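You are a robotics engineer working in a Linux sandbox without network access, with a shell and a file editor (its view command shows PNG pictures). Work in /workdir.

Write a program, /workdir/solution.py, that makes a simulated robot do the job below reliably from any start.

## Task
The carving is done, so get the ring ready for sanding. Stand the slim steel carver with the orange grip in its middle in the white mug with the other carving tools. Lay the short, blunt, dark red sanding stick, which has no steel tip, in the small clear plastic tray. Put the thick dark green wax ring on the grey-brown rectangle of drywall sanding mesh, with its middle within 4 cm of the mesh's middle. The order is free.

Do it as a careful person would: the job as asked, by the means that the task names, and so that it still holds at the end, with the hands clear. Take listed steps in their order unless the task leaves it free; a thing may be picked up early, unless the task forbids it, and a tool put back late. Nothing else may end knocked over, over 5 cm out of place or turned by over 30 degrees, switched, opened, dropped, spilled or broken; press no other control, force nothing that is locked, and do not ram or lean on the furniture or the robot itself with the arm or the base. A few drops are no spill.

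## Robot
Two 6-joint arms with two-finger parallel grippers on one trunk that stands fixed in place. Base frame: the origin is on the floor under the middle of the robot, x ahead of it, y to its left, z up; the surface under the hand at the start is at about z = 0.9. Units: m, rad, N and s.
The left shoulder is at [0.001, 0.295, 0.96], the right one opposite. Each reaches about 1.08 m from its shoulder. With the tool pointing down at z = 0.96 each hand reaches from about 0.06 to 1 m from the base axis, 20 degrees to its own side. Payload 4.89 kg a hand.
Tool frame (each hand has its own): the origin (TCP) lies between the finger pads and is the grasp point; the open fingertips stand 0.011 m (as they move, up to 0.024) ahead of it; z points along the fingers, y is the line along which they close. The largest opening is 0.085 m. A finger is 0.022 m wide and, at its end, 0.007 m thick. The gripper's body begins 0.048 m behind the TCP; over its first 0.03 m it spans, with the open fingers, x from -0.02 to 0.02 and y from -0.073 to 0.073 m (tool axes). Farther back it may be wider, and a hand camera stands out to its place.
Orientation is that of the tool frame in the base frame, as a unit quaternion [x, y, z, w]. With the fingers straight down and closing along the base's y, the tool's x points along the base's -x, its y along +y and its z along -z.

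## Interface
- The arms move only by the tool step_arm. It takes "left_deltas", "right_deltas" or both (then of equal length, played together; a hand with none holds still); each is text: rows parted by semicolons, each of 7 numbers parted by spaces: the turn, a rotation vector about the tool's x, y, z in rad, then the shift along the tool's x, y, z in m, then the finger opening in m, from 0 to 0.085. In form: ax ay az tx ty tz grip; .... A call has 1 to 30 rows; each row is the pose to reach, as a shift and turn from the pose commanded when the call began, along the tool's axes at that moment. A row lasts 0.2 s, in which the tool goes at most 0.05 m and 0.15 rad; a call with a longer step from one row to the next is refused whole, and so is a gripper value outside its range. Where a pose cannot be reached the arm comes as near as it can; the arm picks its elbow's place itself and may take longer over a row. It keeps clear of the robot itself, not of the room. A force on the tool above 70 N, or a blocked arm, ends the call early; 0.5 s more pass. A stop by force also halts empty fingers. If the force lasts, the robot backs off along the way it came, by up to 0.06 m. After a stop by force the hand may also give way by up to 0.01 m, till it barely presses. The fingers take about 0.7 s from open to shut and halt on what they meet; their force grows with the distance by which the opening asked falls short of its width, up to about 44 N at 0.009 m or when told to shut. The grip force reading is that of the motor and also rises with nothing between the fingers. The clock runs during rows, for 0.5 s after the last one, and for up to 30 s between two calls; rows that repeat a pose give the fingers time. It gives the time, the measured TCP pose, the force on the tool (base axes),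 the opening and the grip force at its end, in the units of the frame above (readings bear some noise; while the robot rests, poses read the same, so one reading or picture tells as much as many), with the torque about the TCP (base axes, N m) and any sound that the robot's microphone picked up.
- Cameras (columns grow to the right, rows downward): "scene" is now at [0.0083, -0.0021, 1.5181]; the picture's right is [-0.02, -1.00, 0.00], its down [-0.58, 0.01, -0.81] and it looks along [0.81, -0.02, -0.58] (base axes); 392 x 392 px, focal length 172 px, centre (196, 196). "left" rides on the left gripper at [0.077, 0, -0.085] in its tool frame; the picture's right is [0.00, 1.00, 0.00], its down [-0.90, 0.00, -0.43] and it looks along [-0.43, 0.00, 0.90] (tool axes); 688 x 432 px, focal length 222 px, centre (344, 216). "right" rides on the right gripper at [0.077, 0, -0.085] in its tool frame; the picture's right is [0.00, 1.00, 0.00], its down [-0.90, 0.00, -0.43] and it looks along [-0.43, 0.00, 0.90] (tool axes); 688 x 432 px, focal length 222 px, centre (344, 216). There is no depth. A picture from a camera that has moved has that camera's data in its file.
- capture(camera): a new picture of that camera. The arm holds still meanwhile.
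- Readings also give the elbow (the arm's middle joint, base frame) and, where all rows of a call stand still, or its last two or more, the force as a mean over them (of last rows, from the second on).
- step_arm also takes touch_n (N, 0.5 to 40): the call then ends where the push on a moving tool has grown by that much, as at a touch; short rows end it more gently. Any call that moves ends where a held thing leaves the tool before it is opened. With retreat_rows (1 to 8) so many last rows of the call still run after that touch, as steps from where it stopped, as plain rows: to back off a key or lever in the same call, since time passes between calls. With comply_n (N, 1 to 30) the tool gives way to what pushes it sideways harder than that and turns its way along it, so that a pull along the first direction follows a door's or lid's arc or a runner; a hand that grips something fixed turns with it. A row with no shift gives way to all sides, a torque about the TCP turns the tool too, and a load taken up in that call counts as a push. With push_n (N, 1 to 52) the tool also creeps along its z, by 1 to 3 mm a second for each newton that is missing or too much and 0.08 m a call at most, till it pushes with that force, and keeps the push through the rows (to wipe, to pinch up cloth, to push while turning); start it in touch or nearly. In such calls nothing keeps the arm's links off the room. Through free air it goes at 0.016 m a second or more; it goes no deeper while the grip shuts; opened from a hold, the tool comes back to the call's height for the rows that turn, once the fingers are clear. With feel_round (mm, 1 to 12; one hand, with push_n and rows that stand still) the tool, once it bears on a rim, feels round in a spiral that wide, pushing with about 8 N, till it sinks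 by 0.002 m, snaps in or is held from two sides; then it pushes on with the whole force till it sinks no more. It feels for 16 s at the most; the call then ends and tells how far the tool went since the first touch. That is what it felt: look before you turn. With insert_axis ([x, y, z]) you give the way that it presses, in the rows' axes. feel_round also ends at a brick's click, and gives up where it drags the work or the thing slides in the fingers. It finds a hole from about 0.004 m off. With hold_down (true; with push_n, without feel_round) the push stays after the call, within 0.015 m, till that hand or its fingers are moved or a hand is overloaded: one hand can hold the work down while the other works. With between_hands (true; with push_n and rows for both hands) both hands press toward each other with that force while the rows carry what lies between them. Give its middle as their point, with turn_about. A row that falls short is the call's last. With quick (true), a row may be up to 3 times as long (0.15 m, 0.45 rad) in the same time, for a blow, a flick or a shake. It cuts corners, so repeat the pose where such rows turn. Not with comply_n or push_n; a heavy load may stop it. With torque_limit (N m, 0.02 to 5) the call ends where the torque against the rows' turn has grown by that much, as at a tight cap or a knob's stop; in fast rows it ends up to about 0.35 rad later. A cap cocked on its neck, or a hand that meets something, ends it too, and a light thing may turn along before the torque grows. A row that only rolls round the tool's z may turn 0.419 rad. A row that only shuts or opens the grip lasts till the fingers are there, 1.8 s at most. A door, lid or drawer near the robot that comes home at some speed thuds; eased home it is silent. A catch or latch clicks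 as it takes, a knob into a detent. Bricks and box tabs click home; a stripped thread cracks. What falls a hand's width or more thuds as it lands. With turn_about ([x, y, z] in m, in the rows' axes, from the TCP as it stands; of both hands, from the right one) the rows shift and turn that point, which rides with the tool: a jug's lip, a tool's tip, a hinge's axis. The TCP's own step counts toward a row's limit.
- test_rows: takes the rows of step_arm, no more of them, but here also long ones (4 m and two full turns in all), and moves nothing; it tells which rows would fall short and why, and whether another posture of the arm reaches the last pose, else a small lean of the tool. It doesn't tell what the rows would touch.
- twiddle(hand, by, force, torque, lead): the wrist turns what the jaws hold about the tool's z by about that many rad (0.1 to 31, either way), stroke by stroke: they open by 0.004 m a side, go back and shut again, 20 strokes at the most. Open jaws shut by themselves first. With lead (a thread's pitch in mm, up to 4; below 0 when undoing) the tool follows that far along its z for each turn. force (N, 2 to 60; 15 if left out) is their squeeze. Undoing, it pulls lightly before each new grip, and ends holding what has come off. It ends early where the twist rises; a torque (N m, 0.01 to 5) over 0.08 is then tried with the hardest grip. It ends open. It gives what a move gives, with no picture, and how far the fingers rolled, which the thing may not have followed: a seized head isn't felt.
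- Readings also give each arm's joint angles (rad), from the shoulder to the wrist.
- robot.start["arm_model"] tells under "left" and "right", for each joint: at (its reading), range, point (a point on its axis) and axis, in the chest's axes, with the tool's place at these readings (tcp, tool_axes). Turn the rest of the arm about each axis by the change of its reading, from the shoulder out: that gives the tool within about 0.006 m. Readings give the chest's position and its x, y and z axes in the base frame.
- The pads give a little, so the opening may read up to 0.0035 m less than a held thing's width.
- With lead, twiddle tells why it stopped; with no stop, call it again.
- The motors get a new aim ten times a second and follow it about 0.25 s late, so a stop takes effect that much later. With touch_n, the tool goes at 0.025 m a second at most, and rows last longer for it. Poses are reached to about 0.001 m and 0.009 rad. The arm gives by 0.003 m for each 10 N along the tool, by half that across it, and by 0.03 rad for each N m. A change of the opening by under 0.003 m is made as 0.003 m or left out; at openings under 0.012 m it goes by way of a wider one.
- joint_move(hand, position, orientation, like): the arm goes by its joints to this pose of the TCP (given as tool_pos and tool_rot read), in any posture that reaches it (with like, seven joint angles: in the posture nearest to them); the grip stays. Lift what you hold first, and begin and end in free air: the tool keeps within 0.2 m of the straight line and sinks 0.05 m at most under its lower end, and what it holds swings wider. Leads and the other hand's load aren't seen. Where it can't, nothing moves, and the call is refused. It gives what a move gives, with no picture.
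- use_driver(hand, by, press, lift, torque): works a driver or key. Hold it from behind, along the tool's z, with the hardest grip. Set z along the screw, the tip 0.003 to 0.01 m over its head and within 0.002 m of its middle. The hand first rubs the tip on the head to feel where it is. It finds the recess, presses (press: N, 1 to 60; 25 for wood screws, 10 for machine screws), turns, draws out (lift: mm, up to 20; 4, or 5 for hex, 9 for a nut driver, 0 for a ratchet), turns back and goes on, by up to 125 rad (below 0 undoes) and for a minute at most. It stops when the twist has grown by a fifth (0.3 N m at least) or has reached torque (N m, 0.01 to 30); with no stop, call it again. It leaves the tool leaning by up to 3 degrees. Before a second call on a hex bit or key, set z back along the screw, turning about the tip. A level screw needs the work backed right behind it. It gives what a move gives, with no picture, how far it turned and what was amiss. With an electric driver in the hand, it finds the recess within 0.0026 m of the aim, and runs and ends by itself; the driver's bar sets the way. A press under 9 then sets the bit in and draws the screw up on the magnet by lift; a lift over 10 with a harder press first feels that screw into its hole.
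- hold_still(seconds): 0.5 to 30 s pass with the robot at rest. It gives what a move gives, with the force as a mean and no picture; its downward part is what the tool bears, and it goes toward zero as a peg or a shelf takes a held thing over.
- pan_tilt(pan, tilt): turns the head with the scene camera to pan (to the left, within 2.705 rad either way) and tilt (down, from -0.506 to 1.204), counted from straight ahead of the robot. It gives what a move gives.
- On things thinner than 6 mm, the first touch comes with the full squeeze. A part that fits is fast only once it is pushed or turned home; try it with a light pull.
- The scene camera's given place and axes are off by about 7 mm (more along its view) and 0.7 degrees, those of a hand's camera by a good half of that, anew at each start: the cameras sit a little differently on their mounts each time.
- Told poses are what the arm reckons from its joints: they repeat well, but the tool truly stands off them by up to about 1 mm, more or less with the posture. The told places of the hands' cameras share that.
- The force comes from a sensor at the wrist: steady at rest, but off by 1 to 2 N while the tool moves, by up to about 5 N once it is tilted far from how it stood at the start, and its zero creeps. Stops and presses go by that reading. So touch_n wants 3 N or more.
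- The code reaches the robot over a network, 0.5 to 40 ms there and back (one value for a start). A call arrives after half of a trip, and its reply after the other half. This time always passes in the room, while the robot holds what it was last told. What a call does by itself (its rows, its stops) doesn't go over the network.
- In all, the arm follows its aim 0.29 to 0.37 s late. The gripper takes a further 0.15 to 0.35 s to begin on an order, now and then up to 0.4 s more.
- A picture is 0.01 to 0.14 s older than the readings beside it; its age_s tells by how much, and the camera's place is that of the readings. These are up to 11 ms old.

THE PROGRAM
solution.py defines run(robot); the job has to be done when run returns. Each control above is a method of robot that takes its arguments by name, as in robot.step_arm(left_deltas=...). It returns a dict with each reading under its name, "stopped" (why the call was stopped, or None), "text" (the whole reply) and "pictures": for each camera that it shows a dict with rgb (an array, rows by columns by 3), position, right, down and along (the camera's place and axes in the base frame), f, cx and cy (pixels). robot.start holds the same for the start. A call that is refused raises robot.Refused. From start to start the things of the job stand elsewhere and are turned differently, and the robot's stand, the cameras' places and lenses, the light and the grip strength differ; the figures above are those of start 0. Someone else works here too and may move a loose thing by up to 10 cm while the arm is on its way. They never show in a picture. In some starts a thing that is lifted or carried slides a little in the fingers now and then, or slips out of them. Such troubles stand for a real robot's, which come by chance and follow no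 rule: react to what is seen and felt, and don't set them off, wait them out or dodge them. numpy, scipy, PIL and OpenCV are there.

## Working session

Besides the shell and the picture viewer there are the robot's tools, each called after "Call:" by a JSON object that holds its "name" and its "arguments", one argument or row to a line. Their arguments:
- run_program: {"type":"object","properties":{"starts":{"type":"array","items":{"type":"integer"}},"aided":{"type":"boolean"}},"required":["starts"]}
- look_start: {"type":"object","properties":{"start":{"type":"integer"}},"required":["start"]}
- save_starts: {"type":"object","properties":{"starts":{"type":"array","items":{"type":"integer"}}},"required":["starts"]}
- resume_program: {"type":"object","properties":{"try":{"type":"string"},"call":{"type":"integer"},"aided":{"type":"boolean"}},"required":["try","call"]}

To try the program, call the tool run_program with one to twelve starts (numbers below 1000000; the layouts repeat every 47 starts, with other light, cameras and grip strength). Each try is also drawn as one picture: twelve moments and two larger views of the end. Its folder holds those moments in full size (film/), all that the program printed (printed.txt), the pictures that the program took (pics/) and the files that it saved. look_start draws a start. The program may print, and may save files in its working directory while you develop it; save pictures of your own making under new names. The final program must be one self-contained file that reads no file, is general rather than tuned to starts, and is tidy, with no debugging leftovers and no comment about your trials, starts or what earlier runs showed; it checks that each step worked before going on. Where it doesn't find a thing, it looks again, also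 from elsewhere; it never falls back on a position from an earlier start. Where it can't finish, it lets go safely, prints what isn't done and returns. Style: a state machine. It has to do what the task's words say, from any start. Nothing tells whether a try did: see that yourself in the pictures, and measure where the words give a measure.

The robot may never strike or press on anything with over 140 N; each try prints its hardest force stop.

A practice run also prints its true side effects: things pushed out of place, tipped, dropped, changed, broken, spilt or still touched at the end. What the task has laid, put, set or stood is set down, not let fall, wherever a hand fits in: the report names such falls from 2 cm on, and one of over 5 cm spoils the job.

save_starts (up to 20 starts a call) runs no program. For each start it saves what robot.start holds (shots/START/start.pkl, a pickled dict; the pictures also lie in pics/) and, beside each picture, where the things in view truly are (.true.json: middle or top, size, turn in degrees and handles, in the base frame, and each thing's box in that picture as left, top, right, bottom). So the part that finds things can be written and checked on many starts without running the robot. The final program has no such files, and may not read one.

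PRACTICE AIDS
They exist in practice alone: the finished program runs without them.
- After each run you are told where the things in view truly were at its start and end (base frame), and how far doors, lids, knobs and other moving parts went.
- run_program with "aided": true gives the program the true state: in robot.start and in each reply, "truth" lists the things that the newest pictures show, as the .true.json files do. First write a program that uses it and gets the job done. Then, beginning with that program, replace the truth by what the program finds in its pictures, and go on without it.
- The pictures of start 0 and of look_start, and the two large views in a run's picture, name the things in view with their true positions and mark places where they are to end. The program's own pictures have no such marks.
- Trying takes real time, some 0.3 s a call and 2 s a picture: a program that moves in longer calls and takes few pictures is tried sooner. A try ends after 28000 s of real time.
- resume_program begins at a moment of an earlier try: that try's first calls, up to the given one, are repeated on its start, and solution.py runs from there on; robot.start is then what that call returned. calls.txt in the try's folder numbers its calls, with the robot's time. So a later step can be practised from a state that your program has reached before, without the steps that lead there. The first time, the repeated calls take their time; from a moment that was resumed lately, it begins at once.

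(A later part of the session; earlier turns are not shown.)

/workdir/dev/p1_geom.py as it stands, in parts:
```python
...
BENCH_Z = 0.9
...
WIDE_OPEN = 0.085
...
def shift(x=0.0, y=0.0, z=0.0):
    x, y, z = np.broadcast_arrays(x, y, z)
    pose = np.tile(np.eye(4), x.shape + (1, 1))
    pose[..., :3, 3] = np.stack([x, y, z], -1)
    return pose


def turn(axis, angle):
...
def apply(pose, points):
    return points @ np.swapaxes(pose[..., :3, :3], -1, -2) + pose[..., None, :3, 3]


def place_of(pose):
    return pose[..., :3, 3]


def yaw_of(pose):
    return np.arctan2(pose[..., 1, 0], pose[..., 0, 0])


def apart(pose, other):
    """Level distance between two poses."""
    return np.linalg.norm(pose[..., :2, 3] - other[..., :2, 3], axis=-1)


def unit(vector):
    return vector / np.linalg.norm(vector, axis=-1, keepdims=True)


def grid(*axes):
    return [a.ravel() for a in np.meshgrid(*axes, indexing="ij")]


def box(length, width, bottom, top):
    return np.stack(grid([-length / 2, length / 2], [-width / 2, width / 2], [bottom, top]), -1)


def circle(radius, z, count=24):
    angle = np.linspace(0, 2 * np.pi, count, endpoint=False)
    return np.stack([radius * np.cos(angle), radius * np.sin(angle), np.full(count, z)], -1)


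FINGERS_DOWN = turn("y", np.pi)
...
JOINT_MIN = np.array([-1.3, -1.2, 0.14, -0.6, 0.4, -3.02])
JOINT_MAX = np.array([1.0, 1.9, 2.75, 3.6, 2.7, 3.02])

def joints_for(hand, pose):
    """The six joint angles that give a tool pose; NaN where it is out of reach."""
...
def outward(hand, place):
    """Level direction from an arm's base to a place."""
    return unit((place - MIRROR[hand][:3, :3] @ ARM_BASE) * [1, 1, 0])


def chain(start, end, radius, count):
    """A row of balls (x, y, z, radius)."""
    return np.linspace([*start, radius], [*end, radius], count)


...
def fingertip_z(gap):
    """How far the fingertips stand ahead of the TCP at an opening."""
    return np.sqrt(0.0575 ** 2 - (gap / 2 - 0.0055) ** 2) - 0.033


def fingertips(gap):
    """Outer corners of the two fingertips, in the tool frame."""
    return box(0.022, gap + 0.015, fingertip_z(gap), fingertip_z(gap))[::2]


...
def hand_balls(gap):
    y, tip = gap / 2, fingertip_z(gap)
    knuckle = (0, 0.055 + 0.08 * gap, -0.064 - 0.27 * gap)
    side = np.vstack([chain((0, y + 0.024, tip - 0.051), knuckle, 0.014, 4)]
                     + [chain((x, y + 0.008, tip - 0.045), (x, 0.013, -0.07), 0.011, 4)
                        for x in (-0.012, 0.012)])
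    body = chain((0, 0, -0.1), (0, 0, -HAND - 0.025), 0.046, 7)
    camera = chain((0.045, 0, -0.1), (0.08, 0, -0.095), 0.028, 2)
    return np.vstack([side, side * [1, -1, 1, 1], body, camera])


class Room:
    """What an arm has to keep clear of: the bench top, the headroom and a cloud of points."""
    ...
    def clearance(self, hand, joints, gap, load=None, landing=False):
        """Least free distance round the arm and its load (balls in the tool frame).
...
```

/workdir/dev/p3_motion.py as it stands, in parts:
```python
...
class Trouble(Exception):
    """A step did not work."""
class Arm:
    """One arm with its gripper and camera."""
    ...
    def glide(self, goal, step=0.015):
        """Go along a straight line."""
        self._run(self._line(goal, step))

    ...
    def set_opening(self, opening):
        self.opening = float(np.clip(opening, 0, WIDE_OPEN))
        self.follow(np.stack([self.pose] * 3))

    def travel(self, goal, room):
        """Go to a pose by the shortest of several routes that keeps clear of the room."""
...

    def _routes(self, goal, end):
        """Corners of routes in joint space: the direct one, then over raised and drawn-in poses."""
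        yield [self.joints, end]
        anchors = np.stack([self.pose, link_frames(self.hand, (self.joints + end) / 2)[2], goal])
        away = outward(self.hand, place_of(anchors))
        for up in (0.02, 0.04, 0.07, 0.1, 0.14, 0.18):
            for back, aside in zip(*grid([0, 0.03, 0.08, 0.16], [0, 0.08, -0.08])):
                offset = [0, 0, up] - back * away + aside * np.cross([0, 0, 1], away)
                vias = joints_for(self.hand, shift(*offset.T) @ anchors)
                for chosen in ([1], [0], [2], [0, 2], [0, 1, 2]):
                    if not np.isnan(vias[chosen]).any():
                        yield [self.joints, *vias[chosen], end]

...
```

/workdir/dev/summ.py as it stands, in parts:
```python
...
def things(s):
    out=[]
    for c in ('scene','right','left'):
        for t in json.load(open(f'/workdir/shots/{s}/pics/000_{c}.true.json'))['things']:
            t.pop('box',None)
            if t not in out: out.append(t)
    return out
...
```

View /workdir/dev/a.png

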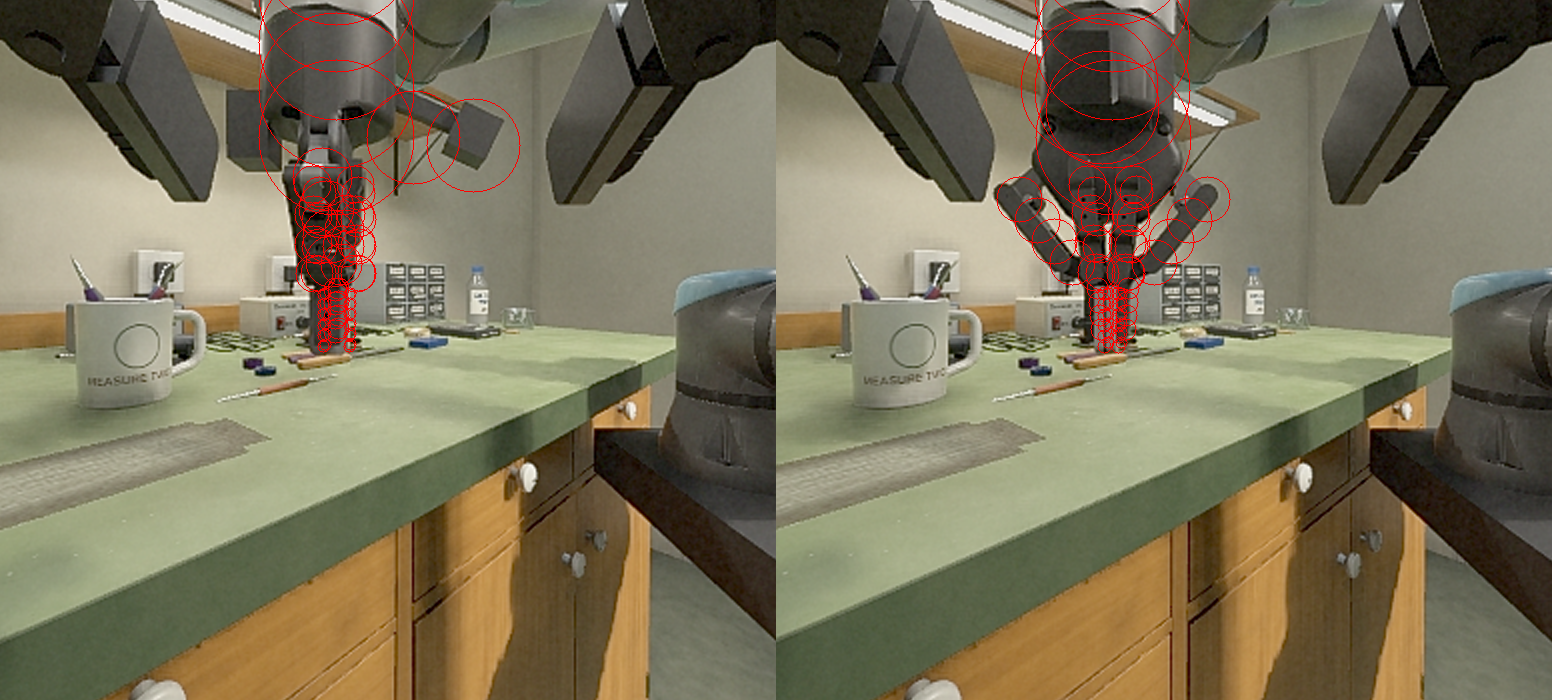

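```bash
cd /workdir; python3 - <<'E'
s=open('dev/p1_geom.py').read()
s=s.replace("1.9, 2.75,","1.9, 2.52,")
s=s.replace("camera = chain((0.045, 0, -0.1), (0.08, 0, -0.095), 0.028, 2)","camera = chain((-0.048, 0, -0.103), (0.082, 0, -0.098), 0.029, 5)")
open('dev/p1_geom.py','w').write(s)
E
cat > dev/p2_vision.py <<'E'
# -------------------------------------------------------------------------------------- vision

LENS = shift(0.077, 0, -0.085) @ turn("y", -0.4445) @ turn("z", np.pi / 2)
MUG_RADIUS, MUG_BORE, MUG_HEIGHT, MUG_FLOOR = 0.04, 0.036, 0.096, 0.005
TRAY_FLOOR = 0.003

@dataclass(frozen=True, eq=False)
class Thing:
    name: str
STICK,TRAY,CARVER,MUG,RING,MESH=[Thing(n) for n in ('sanding stick','tray','carver','mug','ring','mesh')]

class Picture:
    def __init__(self, data, tool, gap, offset): pass
    def calibrate(self): return np.zeros(3)
def find(picture, thing, near=None, within=0.14): pass
def find_held(picture, thing, held): return held
def find_clutter(pictures, known): return np.zeros((0,3))
E
cat >> dev/p3_motion.py <<'E'
def rate(hand, poses, costs, room, gap, load=None, ways=(), wanted=0.008):
    """Add to the candidate poses' costs what they lack in reach and in free room.

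    Each of the ways is a shift in the base frame at which a pose has to be feasible as well.
    Gives the index of the best candidate and its cost, which is infinite if none will do.
    """
    stages = [poses] + [shift(*np.transpose(way)) @ poses for way in ways]
    joints = np.stack([joints_for(hand, stage) for stage in stages])
    costs = (costs + 3 * np.maximum(0, 0.4 - joints[..., 2]).max(0)
             + 3 * np.maximum(0, np.abs(joints[0, :, 5]) - 2.8))
    order = np.argsort(costs)[:np.isfinite(costs).sum()]
    best, best_cost = None, np.inf
    for first in range(0, len(order), 40):
        batch = order[first:first + 40]
        if costs[batch[0]] >= best_cost:
            break
        free = room.clearance(hand, joints[:, batch], gap, load, landing=True).min(0)
        totals = np.where(free > 0, costs[batch] + 3 * np.maximum(0, 1 - free / wanted) ** 2,
                          np.inf)
        if totals.min() < best_cost:
            best, best_cost = batch[totals.argmin()], totals.min()
    return best, best_cost


def above(hand, pose, height):
    """The pose raised, and drawn in toward the arm as far as its reach demands."""
    back = np.arange(0, 0.1, 0.005)[:, None] * outward(hand, place_of(pose))
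    poses = shift(*([0, 0, height] - back).T) @ pose
    return poses[np.argmax(joints_for(hand, poses)[:, 2] > 0.2)]


E
python3 - <<'E'
s=open('/workdir/dev/p3_motion.py').read()
s=s.replace('''    def _routes(self''','''    def snap(self):
        data = self.robot.capture(camera=self.hand)["pictures"][self.hand]
        return Picture(data, self.pose, self.gap, self.lens_offset)

    def look(self, spot, distance, room, slant=0.0, aside=0.0):
        """Take a picture of a spot from above, slanting outward and aside by about these angles."""
        away = outward(self.hand, spot)
        lean, spin, row = grid(np.arange(-0.3, 1.0, 0.1), np.radians(np.arange(-180, 180, 15)),
                               [0, 0.2, 0.4])
        sight = turn("z", np.arctan2(away[1], away[0])) @ turn("x", aside) @ turn("y", -lean)
        poses = (shift(*spot) @ sight @ shift(z=distance) @ turn("z", spin) @ FINGERS_DOWN
                 @ turn("x", -row) @ np.linalg.inv(LENS))
        effort = np.abs(joints_for(self.hand, poses) - self.joints) @ [1, 1, 0.5, 0.5, 0.5, 0.3]
        costs = 10 * (lean - slant) ** 2 + 0.3 * effort + (1 + poses[:, 2, 2])
        index, _ = rate(self.hand, poses, costs, room, max(self.gap, self.opening), self.load,
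                        wanted=0.035)
        if index is None:
            raise Trouble("there is no pose to look from")
        self.travel(poses[index], room)
        return self.snap()

    def _routes(self''')
open('/workdir/dev/p3_motion.py','w').write(s)
E
cat > dev/p4_job.py <<'E'
# -------------------------------------------------------------------------------------- chores

RISE = np.array([0, 0, 0.026])      # the last stretch down to a thing, and the first one up


def rest_on(poses, points, level):
    """Shift poses up or down until the lowest of these points of theirs is at a level."""
    return shift(z=level - apply(poses, points)[..., 2].min(-1)) @ poses


def pinch(pitch, gap):
    """Tool pose, pitched about its closing line, with the origin just inside the fingertips."""
    return turn("y", pitch) @ FINGERS_DOWN @ shift(z=0.005 - fingertip_z(gap))


class Chore:
    """One thing to be brought to one target by one hand."""

    text = thing = target = hand = None
    widths = (0, 0)         # openings that the fingers may read with the thing between them
    opening = 0.0           # opening with which they come down to it
    balls = None            # the thing's shape, for keeping it clear of others
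    feels_bench = True      # whether the fingers find their height by touching the bench

    def plan_pick(self, scene):
        """The tool pose in which to close the fingers."""
        raise NotImplementedError

    def plan_place(self, scene, held, joints):
        """The tool pose in which to let go, and the shift from there to where it sets out."""
        raise NotImplementedError

    def is_done(self, scene, picture):
        raise NotImplementedError

    def _best(self, poses, costs, room, gap, **options):
        index, cost = rate(self.hand, poses, costs, room, gap, **options)
        return (None if index is None else poses[index]), cost

    def _effort(self, poses, joints):
        return 0 if joints is None else 0.1 * np.abs(joints_for(self.hand, poses) - joints).sum(-1)

    def load(self, held):
        """The thing's balls in the tool frame, where held is its pose in that frame."""
        return np.column_stack([apply(held, self.balls[:, :3]), self.balls[:, 3]])


class LayStick(Chore):
    text = "lay the sanding stick in the clear tray"
    thing, target, hand = STICK, TRAY, "right"
    widths, opening = (0.007, 0.021), 0.034
    balls = chain((-0.03, 0, 0.008), (0.03, 0, 0.008), 0.007, 7)

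    def plan_pick(self, scene):
        """Of the holds with which the tray can be reached too, take the plainest."""
        room = scene.room(without=STICK)
        pitches, offsets = grid(np.radians([0, 15, -15, 25, -25, 35, 45, 55]),
                                [0, 0.013, -0.013, 0.026, -0.026])
        hold_costs = pitches ** 2 + 500 * offsets ** 2
        flip, skew, roll = grid([0, np.pi], np.radians([0, 7, -7]),
                                np.radians([0, 7, -7, 14, -14, 21, -21, 28, -28]))
        best, best_cost = None, np.inf
        for k in np.argsort(hold_costs):
            if hold_costs[k] >= best_cost:
                break
            hold = rest_on(shift(offsets[k]) @ pinch(pitches[k], 0.012), fingertips(0.012), 0.002)
            poses = scene.at[STICK] @ turn("z", flip + skew) @ self._rolled(roll, 0) @ hold
            poses = rest_on(poses, fingertips(self.opening), place_of(scene.at[STICK])[2] + 0.002)
            pose, cost = self._best(poses, hold_costs[k] + 6 * roll ** 2 + 25 * skew ** 2, room,
                                    self.opening, ways=[RISE], wanted=0.012)
            if cost < best_cost:
                cost += self._placing(scene, room, np.linalg.inv(hold), None)[1]
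            if cost < best_cost:
                best, best_cost = pose, cost
        return best

    def plan_place(self, scene, held, joints):
        return self._placing(scene, scene.room(without=STICK), held, joints)[0], RISE

    @staticmethod
    def _rolled(roll, dip):
        return shift(z=0.008) @ turn("y", dip) @ turn("x", roll) @ shift(z=-0.008)

    def _placing(self, scene, room, held, joints):
        flip, lie, roll, dip = grid([0, np.pi], range(7), np.radians(np.arange(-36, 37, 9)),
                                    np.radians([0, 8, -8, 16, -16]))
        skew = np.radians([0, 0, 0, 12, -12, 23, -23])[lie]
        side = np.array([0, 0.008, -0.008, 0, 0, 0, 0])[lie]
        sticks = scene.at[TRAY] @ shift(y=side) @ turn("z", flip + skew) @ self._rolled(roll, dip)
        poses = rest_on(sticks, STICK.outline, BENCH_Z + TRAY_FLOOR) @ np.linalg.inv(held)
        costs = (3 * roll ** 2 + 12 * dip ** 2 + 2 * skew ** 2 + 20 * np.abs(side)
                 + self._effort(poses, joints))
        return self._best(poses, costs, room, 0.018, ways=[RISE, -0.035 * poses[:, :3, 2]])

    def is_done(self, scene, picture):
        stick = find(picture, STICK, near=scene.at[TRAY])
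        if stick is None:
            return False
        ends = apply(np.linalg.inv(scene.at[TRAY]) @ stick, box(0.074, 0, 0, 0))
        return bool((np.abs(ends[:, :2]) < [0.045, 0.027]).all())


class StandCarver(Chore):
    text = "stand the orange carver in the mug"
    thing, target, hand = CARVER, MUG, "right"
    widths, opening = (0.0015, 0.011), 0.024
    balls = chain((-0.072, 0, 0.0035), (0.072, 0, 0.0035), 0.0035, 19)
    FOOT = shift(-0.0755, 0, 0.0035)    # the end that goes into the mug, in the carver's frame
    STROKE = 0.108

    def plan_pick(self, scene):
        """Hold the grip near one end, the fingers slanting toward the other."""
        flip, skew, roll, pitch = grid([0, np.pi], np.radians([0, 6, -6]), np.radians([0, 4, -4]),
                                       np.radians([30, 40, 50]))
        corner = shift(0.011, 0, -fingertip_z(self.opening))
        poses = (scene.at[CARVER] @ turn("z", flip) @ shift(0.021) @ turn("z", skew)
                 @ turn("x", roll) @ turn("y", pitch) @ FINGERS_DOWN @ corner)
        poses = rest_on(poses, fingertips(self.opening), BENCH_Z)
        costs = 60 * skew ** 2 + 200 * roll ** 2 + 5 * (pitch - np.radians(40)) ** 2
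        return self._best(poses, costs, scene.room(without=CARVER), self.opening, ways=[RISE],
                          wanted=0.012)[0]

    def plan_place(self, scene, held, joints):
        """Go down the freest channel between the other tools, leaning toward the rim."""
        bearing, low, high, twist = grid(np.radians(np.arange(0, 360, 8)), [0.012, 0.017, 0.022],
                                         [0.021, 0.026], np.radians([-15, 0, 15]))
        foot = place_of(turn("z", bearing + twist) @ shift(low, 0, MUG_FLOOR))
        top = place_of(turn("z", bearing) @ shift(high, 0, MUG_HEIGHT))
        free = cKDTree(scene.mug_points()).query(np.linspace(foot, top, 30))[0].min(0)
        foot, top = apply(scene.at[MUG], foot), apply(scene.at[MUG], top)
        for blocked in scene.blocked:
            free -= 0.006 * (np.linalg.norm(foot[:, :2] - blocked[:2], axis=1) < 0.012)
        line, spin, short = grid(np.argsort(-free)[:120], np.radians(np.arange(0, 360, 15)),
                                 [0, 0.006, 0.012])
        up = unit(top - foot)[line]
        across = unit(np.cross(up, [1, 0, 0]))
        frames = shift(*foot[line].T)
        frames[:, :3, :3] = np.stack([up, across, np.cross(up, across)], -1)
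        poses = frames @ turn("x", spin) @ shift(short) @ np.linalg.inv(held @ self.FOOT)
        costs = 400 * (free.max() - free[line]) + 120 * short + self._effort(poses, joints)
        index, _ = rate(self.hand, poses, costs, scene.room(without=CARVER), 0.016,
                        ways=[0.03 * up, self.STROKE * up, -0.035 * poses[:, :3, 2]])
        return (None, None) if index is None else (poses[index], self.STROKE * up[index])

    def is_done(self, scene, picture):
        return carver_in_mug(picture, scene.at[MUG])


class PutRing(Chore):
    text = "put the green wax ring on the sanding mesh"
    thing, target, hand = RING, MESH, "left"
    widths, opening = (0.019, 0.031), 0.044
    balls = np.column_stack([circle(0.008, 0.006, 6), np.full(6, 0.006)])
    feels_bench = False

    def plan_pick(self, scene):
        """Close along whatever lies next to the ring, as upright as the reach allows."""
        spin, pitch, roll, side = grid(np.radians(np.arange(0, 360, 7.5)),
                                       np.radians([0, 8, -8, 16, -16]),
                                       np.radians(np.arange(-24, 25, 3)), [0, 0.003, -0.003])
        ring = scene.at[RING]
        poses = (ring @ turn("z", spin) @ shift(side, 0, 0.007) @ turn("x", roll)
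                 @ pinch(pitch, 0.026))
        poses = rest_on(poses, fingertips(0.026), place_of(ring)[2] + 0.0015)
        costs = 10 * roll ** 2 + 5 * pitch ** 2 + 50 * np.abs(side)
        return self._best(poses, costs, scene.room(without=RING), self.opening,
                          ways=[0.6 * RISE], wanted=0.009)[0]

    def plan_place(self, scene, held, joints):
        away = outward(self.hand, place_of(scene.at[MESH]))
        spin, lean, near = grid(np.radians(np.arange(0, 360, 15)), np.radians([0, 5, 10, 15, 20]),
                                [0, 0.012])
        rings = (shift(*place_of(scene.at[MESH])) @ turn("z", np.arctan2(away[1], away[0]))
                 @ shift(-near) @ turn("y", -lean) @ turn("z", spin))
        poses = rest_on(rings, RING.outline, BENCH_Z) @ np.linalg.inv(held)
        costs = 10 * lean ** 2 + 30 * near + self._effort(poses, joints)
        return self._best(poses, costs, scene.room(without=RING), self.opening, ways=[RISE],
                          wanted=0.02)[0], RISE

    def is_done(self, scene, picture):
        ring = find(picture, RING, near=scene.at[MESH])
        return ring is not None and apart(ring, scene.at[MESH]) < 0.032


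# --------------------------------------------------------------------------------------- scene

class Scene:
    """What is known of the bench."""

    def __init__(self):
        self.at = {}                            # thing -> pose
        self.clutter = np.zeros((0, 3))         # points on the things that are not of the job
        self.beside_ring = np.zeros((0, 3))
        self.mug_tools = np.zeros((0, 3))       # points on the tools in the mug, in its frame
        self.blocked = []                       # places where the carver did not go down

    def mug_points(self):
        wall = [circle(radius, z, 60) for radius in (MUG_BORE, MUG_RADIUS)
                for z in np.linspace(0, MUG_HEIGHT, 17)]
        return np.vstack([*wall, self.mug_tools])

    def room(self, without=None):
        clouds = [self.clutter, self.beside_ring]
        for thing, pose in self.at.items():
            if thing is MUG:
                handle = [circle(radius, z, 48) for radius in (0.06, 0.078)
                          for z in (0.03, 0.055, 0.08)]
                clouds.append(apply(pose, np.vstack([self.mug_points(), *handle])))
            elif thing is not without and thing is not MESH:
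                clouds.append(apply(pose, thing.edge_points()))
        return Room(*clouds)


# ----------------------------------------------------------------------------------------- job

def over(x, y, z, lean=0.0):
    return shift(x, y, z) @ turn("y", -lean) @ FINGERS_DOWN


PARKED = {"left": over(0.42, 0.4, 1.15), "right": over(0.42, -0.4, 1.15)}
SURVEY = {"left": [over(0.72, 0.3, 1.08, 0.3)],
          "right": [over(0.4, -0.38, 1.16), over(0.62, -0.2, 1.1, 0.15),
                    over(0.84, -0.12, 1.09, 0.35)]}
SEARCH = {"left": [over(0.85, 0.42, 1.06, 0.35), over(0.82, 0.15, 1.08, 0.3),
                   over(0.6, 0.0, 1.1, 0.15)],
          "right": [over(0.72, 0.02, 1.08, 0.2), over(0.86, -0.32, 1.1, 0.4),
                    over(0.6, -0.46, 1.1, 0.1), over(0.5, -0.2, 1.1), over(0.36, -0.5, 1.1, -0.2)]}
VIEWS = {MUG: (0.18, 0.0), TRAY: (0.2, 0.1), MESH: (0.26, 0.1), STICK: (0.2, 0.1),
         CARVER: (0.22, 0.1), RING: (0.18, 0.45)}       # distance and slant of a close look
MOST_TRIES = 6


class Job:
    """The state machine: each state is a method that returns the next one, or None at the end."""

    def __init__(self, robot):
        self.arms = {hand: Arm(robot, hand) for hand in ("left", "right")}
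        self.scene = Scene()
        self.chores = [LayStick(), StandCarver(), PutRing()]
        self.tries = dict.fromkeys(self.chores, 0)
        self.done = set()
        self.reviews = 0
        self.pictures = []
        self.chore = self.arm = None
        self.grasp = self.held = self.release = self.way_in = None

    def run(self):
        state = self.survey
        while state is not None:
            try:
                state = state()
            except Trouble as trouble:
                print(f"{state.__name__}: {trouble}")
                state = self.choose if state == self.recover else self.recover

    # States

    def survey(self):
        """Look over the bench with both hands and note where things are."""
        for hand in ("left", "right"):
            self.use(hand)
            self.scan(SURVEY[hand], list(VIEWS))
        self.locate(MUG)
        return self.choose

    def choose(self):
        """Take up the next chore that is still open."""
        for chore in self.chores:
            if chore not in self.done and self.tries[chore] < MOST_TRIES:
                self.tries[chore] += 1
                self.chore = chore
                return self.prepare
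        return self.review

    def prepare(self):
        """Have a close look at the target, where it bears on the hold, and at the thing."""
        self.use(self.chore.hand)
        if self.chore.target is TRAY or self.chore.target not in self.scene.at:
            self.locate(self.chore.target)
        self.locate(self.chore.thing)
        return self.approach

    def approach(self):
        """Hover over the thing until it is seen where the grasp was planned for."""
        arm, thing = self.arm, self.chore.thing
        for _ in range(4):
            planned_for = self.scene.at[thing]
            grasp = self.chore.plan_pick(self.scene)
            if grasp is None:
                raise Trouble(f"there is no safe way to take the {thing.name}")
            arm.opening = 0.05
            arm.travel(above(arm.hand, grasp, 0.055), self.scene.room())
            if not self.note(arm.snap(), thing, within=0.03):
                self.locate(thing)
                continue
            change = thing.change(planned_for, self.scene.at[thing])
            self.grasp = change @ grasp
            if (apart(self.grasp, grasp) < 0.005 and abs(yaw_of(change)) < 0.08
                    and np.isfinite(joints_for(arm.hand, self.grasp)).all()):
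                return self.take
        raise Trouble(f"the {thing.name} does not stay where it is seen")

    def take(self):
        """Come down, close the fingers and lift."""
        arm, chore = self.arm, self.chore
        arm.opening = chore.opening
        arm.glide(above(arm.hand, self.grasp, RISE[2]))
        if chore.feels_bench:
            arm.feel(shift(z=-0.007) @ self.grasp, step=0.003)
            if place_of(arm.pose)[2] > place_of(self.grasp)[2] + 0.005:
                raise Trouble("the fingers came down on something")
            arm.glide(shift(z=0.0012) @ arm.pose)
        elif arm.feel(self.grasp):
            arm.glide(shift(z=0.002) @ arm.pose)
        arm.set_opening(0)
        self.held = chore.thing.between_fingers(np.linalg.inv(arm.pose) @ self.scene.at[chore.thing])
        arm.load = chore.load(self.held)
        self.check_hold()
        arm.glide(above(arm.hand, arm.pose, 0.015), step=0.005)
        arm.glide(above(arm.hand, arm.pose, 0.02))
        self.check_hold(arm.snap())
        return self.carry

    def carry(self):
        """Bring the thing over its target, until target and hold are seen as they were planned."""
        arm, chore, scene = self.arm, self.chore, self.scene
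        for _ in range(5):
            target, held = scene.at[chore.target], self.held
            release, self.way_in = chore.plan_place(scene, held, arm.joints)
            if release is None:
                raise Trouble(f"there is no safe way to the {chore.target.name}")
            arm.travel(above(arm.hand, shift(*self.way_in) @ release, 0.012),
                       scene.room(without=chore.thing))
            picture = arm.snap()
            self.check_hold(picture)
            if not self.note(picture, chore.target, within=0.03):
                self.locate(chore.target)
                continue
            change = chore.target.change(target, scene.at[chore.target])
            self.release = change @ release @ held @ np.linalg.inv(self.held)
            moved = np.linalg.inv(release) @ self.release
            if (np.linalg.norm(place_of(moved)) < 0.005 and np.trace(moved) > 3.995
                    and np.isfinite(joints_for(arm.hand, self.release)).all()):
                return self.set_down
        raise Trouble(f"the {chore.target.name} does not stay where it is seen")

    def set_down(self):
        """Lower the thing until it touches, and let go if that is as deep as it should be."""
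        arm = self.arm
        entry = shift(*self.way_in) @ self.release
        arm.glide(entry)
        arm.feel(shift(*(-0.005 * unit(self.way_in))) @ self.release, step=0.003)
        if self.holding() and (place_of(arm.pose) - place_of(self.release))[2] > 0.01:
            self.scene.blocked.append(apply(self.release, arm.load[:1, :3])[0])
            arm.glide(entry, step=0.008)
            self.tries[self.chore] += 1
            if self.tries[self.chore] > MOST_TRIES:
                raise Trouble(f"the {self.chore.thing.name} does not go in")
            return self.carry
        self.let_go()
        return self.check

    def check(self):
        """See that the thing lies or stands where it should."""
        if self.chore.is_done(self.scene, self.locate(self.chore.target)):
            self.done.add(self.chore)
        else:
            print(f"check: the {self.chore.thing.name} is not in its place")
        return self.choose

    def recover(self):
        """Put down whatever is held and get the hand clear."""
        arm = self.arm
        if self.held is not None and self.holding():
            self.put_aside()
        if self.held is not None:
            self.let_go()
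        else:
            arm.glide(above(arm.hand, arm.pose, 0.03))
        return self.choose

    def review(self):
        return self.finish

    def finish(self):
        """Draw the hand back and tell what is left."""
        try:
            self.park()
        except Trouble as trouble:
            print(f"finish: {trouble}")
        for chore in self.chores:
            print(("done: " if chore in self.done else "NOT done: ") + chore.text)

    # Helpers

    def park(self):
        self.arm.travel(PARKED[self.arm.hand], self.scene.room())

    def use(self, hand):
        """Work with this hand from now on, the other one out of its way."""
        if self.arm is not None and self.arm.hand != hand:
            self.park()
        self.arm = self.arms[hand]

    def room(self):
        return self.scene.room(without=None if self.held is None else self.chore.thing)

    def scan(self, poses, things):
        """Take pictures from these poses and note the best sighting of each of the things."""
        pictures = []
        for pose in poses:
            self.arm.travel(pose, self.room())
            pictures.append(self.arm.snap())
        self.pictures += pictures
        for thing in things:
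            for picture in pictures:
                pose = find(picture, thing)
                if pose is not None:
                    self.scene.at[thing] = pose
        self.scene.clutter = find_clutter(self.pictures, self.scene.at)

    def note(self, picture, thing, within=0.14):
        """Update a thing's pose from a picture; tells whether it was seen."""
        pose = find(picture, thing, near=self.scene.at[thing], within=within)
        if pose is not None:
            self.scene.at[thing] = pose
        return pose is not None

    def locate(self, thing):
        """Find a thing in a close view, searching for it if need be. Gives that picture."""
        distance, slant = VIEWS[thing]
        if self.held is None:
            self.arm.opening = WIDE_OPEN
        spot = place_of(self.scene.at[thing]) + [0, 0, thing.outline[:, 2].max()]
        picture = self.arm.look(spot, distance, self.room(), slant)
        self.note(picture, thing)
        if thing is MUG:
            self.scene.mug_tools = find_mug_tools(picture, self.scene.at[MUG])
        if thing is RING:
            self.arm.look(spot, distance, self.room(), slant, aside=0.45)
            self.scene.beside_ring = find_beside_ring(picture, self.scene.at[RING])
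        return picture

    def holding(self):
        return self.chore.widths[0] < self.arm.gap < self.chore.widths[1]

    def check_hold(self, picture=None):
        """Feel, and see in the picture, that the thing is in the fingers and how."""
        if not self.holding():
            raise Trouble(f"the {self.chore.thing.name} is not in the fingers")
        if picture is not None:
            self.held = find_held(picture, self.chore.thing, self.held)
            self.arm.load = self.chore.load(self.held)

    def put_aside(self):
        pass

    def let_go(self):
        arm = self.arm
        self.scene.at[self.chore.thing] = shift(*place_of(arm.pose @ self.held)[:2], BENCH_Z)
        self.held = arm.load = None
        arm.set_opening(arm.gap + 0.011)
        arm.glide(arm.pose @ shift(z=-0.04), step=0.008)


def run(robot):
    Job(robot).run()
E
cat > dev/hook_log.py <<'E'


import pickle, time
LOG=[]; TRUTH={}
_snap=Arm.snap
def snap(self):
    r=self.robot.capture(camera=self.hand); data=r['pictures'][self.hand]
    p=Picture(data,self.pose,self.gap,self.lens_offset); p.truth=r.get('truth'); p.n=len(LOG)
    LOG.append(dict(name=STATE[0],cam=self.hand,pic=data,truth=r.get('truth'),pose=self.pose,gap=self.gap,held=JOB[0].held,offset=self.lens_offset,at={k.name:v for k,v in JOB[0].scene.at.items()}))
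    return p
Arm.snap=snap
STATE=['']; JOB=[None]
def wrap(name):
    f=getattr(Job,name)
    def g(self):
        JOB[0]=self; STATE[0]=name+':'+(self.chore.thing.name if self.chore else '')
        t=time.process_time()
        try: return f(self)
        finally:
            if name not in('choose',): print(f"[{self.arm.reply['t']:.0f}s cpu{time.process_time()-t:.1f} pic{len(LOG)}] {STATE[0]} p={np.round(place_of(self.arm.pose),3)} z={np.round(self.arm.pose[:3,2],2)} gap={self.arm.gap:.4f}")
    g.__name__=name
    setattr(Job,name,g)
for n in 'survey choose prepare approach take carry set_down check recover review finish'.split(): wrap(n)
_feel=Arm.feel
def feel(self,goal,*a,**k):
    r=_feel(self,goal,*a,**k)
    print('   feel',r,'short',np.round(place_of(self.pose)-place_of(goal),4),'tip',round(apply(self.pose,fingertips(self.gap))[:,2].min(),4),'roll',round(np.degrees(np.arcsin(self.pose[2,1]))),'q',np.round(self.joints[[2,5]],2), '' if not r or 'as much as' in self.reply['stopped'] else self.reply['stopped'])
    return r
Arm.feel=feel
_follow=Arm.follow
def follow(self,*a,**k):
    r=_follow(self,*a,**k)
    for l in self.reply['text'].split('\n'):
        if 'sound' in l or 'hear' in l: print('   ',l)
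    return r
Arm.follow=follow
_run=run
def run(robot):
    TRUTH['start']=robot.start.get('truth')
    try: _run(robot)
    finally: pickle.dump(LOG,open('log.pkl','wb'))
E
cat > dev/hook_truth.py <<'E'

OUT={STICK:box(.074,.012,0,.016),TRAY:box(.09,.06,0,.02),CARVER:box(.056,.007,0,.007),MUG:np.vstack([circle(.04,0),circle(.04,.096)]),RING:np.vstack([circle(.013,0),circle(.013,.012)]),MESH:box(.23,.093,0,0)}
Thing.outline=property(lambda s:OUT[s])
def _edge(s):
    o=s.outline; top=o[o[:,2]==o[:,2].max()]; top=top[np.argsort(np.arctan2(top[:,1],top[:,0]))]
    e=np.linspace(top,np.roll(top,1,0),max(2,96//len(top))).reshape(-1,3)
    return np.vstack([e*[1,1,k] for k in (0.4,0.7,1)])
Thing.edge_points=_edge
def _change(s,a,b):
    d=0 if s in (MUG,RING,MESH) else (yaw_of(b)-yaw_of(a)+np.pi/2)%np.pi-np.pi/2
    return shift(*place_of(b))@turn('z',d)@shift(*-place_of(a))
Thing.change=_change
def _bf(s,h):
    mid=s.outline.mean(0); c=apply(h,mid[None])[0]*[1,0,1]
    up=unit(h[:3,2]*[1,0,1]); x=np.cross([0,1,0],up)
    o=shift(*c); o[:3,:3]=np.stack([x,[0,1,0],up],-1)
    return o@shift(*-mid)
Thing.between_fingers=_bf
KNOWN={}
def absorb(tr):
    for t in tr or []:
        n=t['name']
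        if n=='wax ring blank':
            if RING not in KNOWN and t['centre'][1]<0: continue
            if t['yaw']==-135 and t['centre'][1]<-0.3: continue
            KNOWN[RING]=shift(*t['centre'][:2],t['foot_top_z'][0])
        elif n=='sanding stick': KNOWN[STICK]=shift(*t['centre'][:2],t['foot_top_z'][0])@turn('z',np.radians(t['yaw']+90))
        elif n=='spoon carver': KNOWN[CARVER]=shift(*t['centre'][:2],.9)@turn('z',np.radians(t['yaw'])); KNOWN['c']=t
        elif n=='clear box': KNOWN[TRAY]=shift(*t['top'][:2],.9)@turn('z',np.radians(t['yaw']))
        elif n=='mug': KNOWN[MUG]=shift(*t['top'][:2],.9)
        elif n=='drywall sanding screen': KNOWN[MESH]=shift(*t['centre'][:2],.9)@turn('z',np.radians(47))
        elif n=='needle tool': KNOWN['needle']=shift(*t['centre'])@turn('z',np.radians(t['yaw']))
def find(picture,thing,near=None,within=.14):
    if not KNOWN: absorb(TRUTH['start'])
    absorb(picture.truth); return KNOWN.get(thing)
def rod(a,b,r):
    a,b=np.array(a),np.array(b); d=unit(b-a); u=unit(np.cross(d,[.1,.2,1])); v=np.cross(d,u); c=circle(r,0,8)
    return (np.linspace(a,b,int(np.linalg.norm(b-a)/.003)+2)[:,None]+c[:,:1]*u+c[:,1:2]*v).reshape(-1,3)
def find_mug_tools(p,m):
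    out=[]
    for c,h in (((-.015,.006),176),((-.009,-.016),266),((.015,-.007),0),((.010,.014),72)):
        c=np.array([*c,.072]); d=np.array([.5*np.cos(np.radians(h)),.5*np.sin(np.radians(h)),.866])
        out+=[rod(c-.077*d,c+.08*d,.0015),rod(c-.04*d,c+.04*d,.005)]
    return np.vstack(out)
def find_beside_ring(p,r): return apply(KNOWN['needle'],rod((-.062,0,0),(.04,0,0),.004))
def carver_in_mug(p,m): absorb(p.truth); print('   ',KNOWN['c']); return KNOWN['c']['centre'][2]>.95
def find_clutter(ps,known):
    m=KNOWN[MUG]@shift(-.721,.325,0)
    g=lambda l,w,h: np.stack(grid(np.arange(-l/2,l/2,.005),np.arange(-w/2,w/2,.005),[h/2,h]),-1)
    return np.vstack([apply(m@shift(.962,-.353)@turn('z',-.785),g(.11,.06,.044)),apply(m@shift(.905,-.296)@turn('z',-.785),g(.06,.025,.042)),apply(m@shift(.945,-.04),g(.03,.03,.032))])
E
cat dev/p1_geom.py dev/p2_vision.py dev/p3_motion.py dev/p4_job.py dev/hook_log.py dev/hook_truth.py > solution.py; python3 -c "import solution"
```

```text
(no output)
```

Call:
{"name": "run_program", "arguments": {
  "starts": [0],
  "aided": true
}}

```text
start 0: the program ran to its end; ended at 166 s after 95 calls; force stops 0; side effects: none; picture: runs/006_start0/film.png
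truly, at the start (base frame, m): spoon carver middle [0.578, -0.365, 0.904], turned -131.0 degrees; mug top [0.721, -0.325, 0.906], turned -135.0 degrees; sanding stick middle [0.764, 0.04, 0.908], turned 176.0 degrees; clear box top [0.98, -0.186, 0.904], turned 159.0 degrees; wax ring blank middle [0.891, 0.37, 0.902], turned -115.0 degrees; drywall sanding screen middle [0.658, -0.163, 0.9], its own corners [[0.686, -0.063, 0.9], [0.561, -0.198, 0.9], [0.629, -0.262, 0.9], [0.754, -0.127, 0.9]], 100% lying open; wax carver middle [0.712, -0.341, 0.972], turned -121.0 degrees; wax carver middle [0.706, -0.319, 0.972], turned -116.0 degrees; flat wax file middle [0.514, -0.54, 0.906], turned -133.0 degrees; wax ring blank middle [0.619, -0.442, 0.904], turned -135.0 degrees; wax carver middle [0.736, -0.332, 0.972], turned -115.0 degrees; wax carver middle [0.731, -0.311, 0.973], turned -117.0 degrees; tool mug middle [0.708, -0.338, 0.948], turned -135.0 degrees; round file middle [0.546, -0.564, 0.906], turned -134.0 degrees; wax ring blank middle [0.647, -0.484, 0.906], turned -135.0 degrees; bench brush middle [0.569, -0.597, 0.909], turned -135.0 degrees
truly, at the end (base frame, m): spoon carver middle [0.7, -0.309, 0.977], turned -164.0 degrees; mug top [0.721, -0.325, 0.906], turned -135.0 degrees; sanding stick middle [0.98, -0.186, 0.912], turned 69.0 degrees; clear box top [0.98, -0.187, 0.904], turned 159.0 degrees; wax ring blank middle [0.687, -0.179, 0.907], turned -144.0 degrees; drywall sanding screen middle [0.699, -0.185, 0.9], its own corners [[0.718, -0.083, 0.9], [0.606, -0.229, 0.9], [0.68, -0.286, 0.9], [0.792, -0.14, 0.9]], 100% lying open; flat wax file middle [0.514, -0.54, 0.906], turned -133.0 degrees; round file middle [0.546, -0.564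, 0.906], turned -134.0 degrees; wax ring blank middle [0.619, -0.442, 0.904], turned -135.0 degrees; wax ring blank middle [0.647, -0.484, 0.906], turned -135.0 degrees; bench brush middle [0.569, -0.597, 0.909], turned -135.0 degrees; wax carver middle [0.712, -0.341, 0.972], turned -121.0 degrees; wax carver middle [0.706, -0.319, 0.972], turned -115.0 degrees; wax carver middle [0.736, -0.332, 0.972], turned -115.0 degrees; tool mug middle [0.708, -0.338, 0.948], turned -135.0 degrees; wax tablet middle [0.396, -0.679, 0.906], turned -127.0 degrees
truly, parts that move: thumb screw turns from 0 (shut) to 360 (open) degrees: 0 at the start, 0 to 0 on the way, 0 at the end; vice screw turns from 0 (shut) to 3060 (open) degrees: 0 at the start, 0 to 0 on the way, 0 at the end; top stack drawer slides from 0 (shut) to 340 (open) mm: 0 at the start, 0 to 0 on the way, 0 at the end; vice jaw slides from 0 (shut) to 34 (open) mm: 0 at the start, 0 to 0 on the way, 0 at the end; ball bur turns from 0 (shut) to 360 (open) degrees: 0 at the start, 0 to 0 on the way, 0 at the end; pencil drawer slides from 0 (shut) to 280 (open) mm: 0 at the start, 0 to 0 on the way, 0 at the end; small right drawer slides from 0 (shut) to 220 (open) mm: 0 at the start, 0 to 0 on the way, 0 at the end; ball bur turns from 0 (shut) to 360 (open) degrees: 0 at the start, 0 to 0 on the way, 0 at the end
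z=[-0.13 -0.07 -0.99] gap=0.0850
[60s cpu0.0 pic13] approach:carver p=[ 0.56  -0.386  0.98 ] z=[ 0.41  0.49 -0.77] gap=0.0504
   feel True short [-0.0001 -0.0001  0.0065] tip 0.8995 roll 0 q [2.35 1.79] 
[70s cpu0.0 pic14] take:carver p=[ 0.559 -0.386  0.961] z=[ 0.42  0.48 -0.77] gap=0.0072
[81s cpu2.1 pic15] carry:carver p=[ 0.709 -0.315  1.141] z=[ 0.04  0.74 -0.67] gap=0.0072
   feel False short [ 0.0004  0.001  -0.0001] tip 0.9908 roll -4 q [ 1.52 -2.05] 
[94s cpu0.0 pic15] set_down:carver p=[ 0.715 -0.35   1.043] z=[ 0.05  0.74 -0.68] gap=0.0180
    {'name': 'spoon carver', 'centre': [0.7, -0.309, 0.977], 'size': [0.151, 0.007, 0.007], 'yaw': -164.0, 'tilt': 99, 'foot_top_z': [0.905, 1.049]}
[97s cpu0.0 pic16] check:carver p=[ 0.676 -0.268  1.088] z=[ 0.03 -0.03 -1.  ] gap=0.0850
[107s cpu0.1 pic18] prepare:ring p=[0.885 0.359 0.984] z=[ 0.08  0.13 -0.99] gap=0.0850
[111s cpu0.2 pic19] approach:ring p=[0.89  0.373 0.976] z=[-0. -0. -1.] gap=0.0504
   feel False short [ 0.0004 -0.0002 -0.0004] tip 0.899 roll 0 q [ 0.82 -1.55] 
[120s cpu0.0 pic20] take:ring p=[0.891 0.373 0.956] z=[ 0.  0. -1.] gap=0.0264
[124s cpu0.0 pic21] carry:ring p=[ 0.66  -0.161  0.962] z=[-0.01  0.   -1.  ] gap=0.0264
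   feel True short [ 0.     -0.0004  0.0057] tip 0.9021 roll 0 q [ 0.8  -1.48] 
[131s cpu0.0 pic21] set_down:ring p=[ 0.659 -0.161  0.966] z=[ 0.   -0.01 -1.  ] gap=0.0376
check: the ring is not in its place
[133s cpu0.0 pic22] check:ring p=[ 0.595 -0.204  1.07 ] z=[ 0.1  -0.04 -0.99] gap=0.0850
[138s cpu0.0 pic24] prepare:ring p=[ 0.645 -0.175  0.987] z=[ 0.17  0.16 -0.97] gap=0.0850
[142s cpu0.1 pic25] approach:ring p=[ 0.658 -0.163  0.982] z=[ 0.  0. -1.] gap=0.0500
   feel False short [ 0.      0.0005 -0.0002] tip 0.9041 roll 0 q [ 0.8  -1.35] 
[151s cpu0.0 pic26] take:ring p=[ 0.658 -0.162  0.962] z=[ 0.  0. -1.] gap=0.0264
[152s cpu0.0 pic27] carry:ring p=[ 0.687 -0.177  0.963] z=[-0.  0. -1.] gap=0.0264
   feel True short [ 0.0003 -0.0004  0.0057] tip 0.902 roll 0 q [ 0.56 -1.46] 
[159s cpu0.0 pic27] set_down:ring p=[ 0.687 -0.178  0.966] z=[-0.  0. -1.] gap=0.0372
[160s cpu0.0 pic28] check:ring p=[ 0.624 -0.219  1.071] z=[ 0.1  -0.04 -0.99] gap=0.0850
[160s cpu0.0 pic28] review:ring p=[ 0.624 -0.219  1.071] z=[ 0.1  -0.04 -0.99] gap=0.0850
done: lay the sanding stick in the clear tray
done: stand the orange carver in the mug
done: put the green wax ring on the sanding mesh
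[166s cpu0.0 pic28] finish:ring p=[0.42 0.4  1.15] z=[ 0.01  0.   -1.  ] gap=0.0850
```

```bash
cd /workdir; cat > dev/moves.py <<'E'
import pickle,sys,numpy as np,glob
for d in sys.argv[1:]:
    L=pickle.load(open(d+'/log.pkl','rb')); last={}
    for i,l in enumerate(L):
        for t in l['truth'] or []:
            n=t['name']; p=np.array(t.get('centre',t.get('top')))
            if n=='wax ring blank' and p[1]<-0.33: continue
            if n in('spoon carver','mug','sanding stick','clear box','drywall sanding screen','wax ring blank','needle tool'):
                if n in last and np.linalg.norm(p-last[n][0])>0.004 and not (l['name'].split(':')[0] in('take','carry','check') and l['name'].split(':')[1] in n):
                    print(d,n,'moved',np.round(p-last[n][0],3),'between',last[n][1],L[last[n][1]]['name'],i,l['name'])
                last[n]=(p,i)
E
python3 dev/moves.py runs/006_start0
python3 - <<'E'
s=open('/workdir/dev/hook_log.py').read()
s=s.replace("LOG=[]; TRUTH={}","""LOG=[]; TRUTH={}
import builtins
def print(*a):
    with open('log.txt','a') as f: builtins.print(*a,file=f)
    if not str(a[0]).startswith(('[',' ','done')): builtins.print(*a)""")
open('/workdir/dev/hook_log.py','w').write(s)
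E
cat dev/p1_geom.py dev/p2_vision.py dev/p3_motion.py dev/p4_job.py dev/hook_log.py dev/hook_truth.py > solution.py
```

```text
runs/006_start0 drywall sanding screen moved [ 0.029 -0.015  0.   ] between 20 carry:ring 21 check:ring
runs/006_start0 drywall sanding screen moved [ 0.012 -0.007  0.   ] between 26 carry:ring 27 check:ring
```

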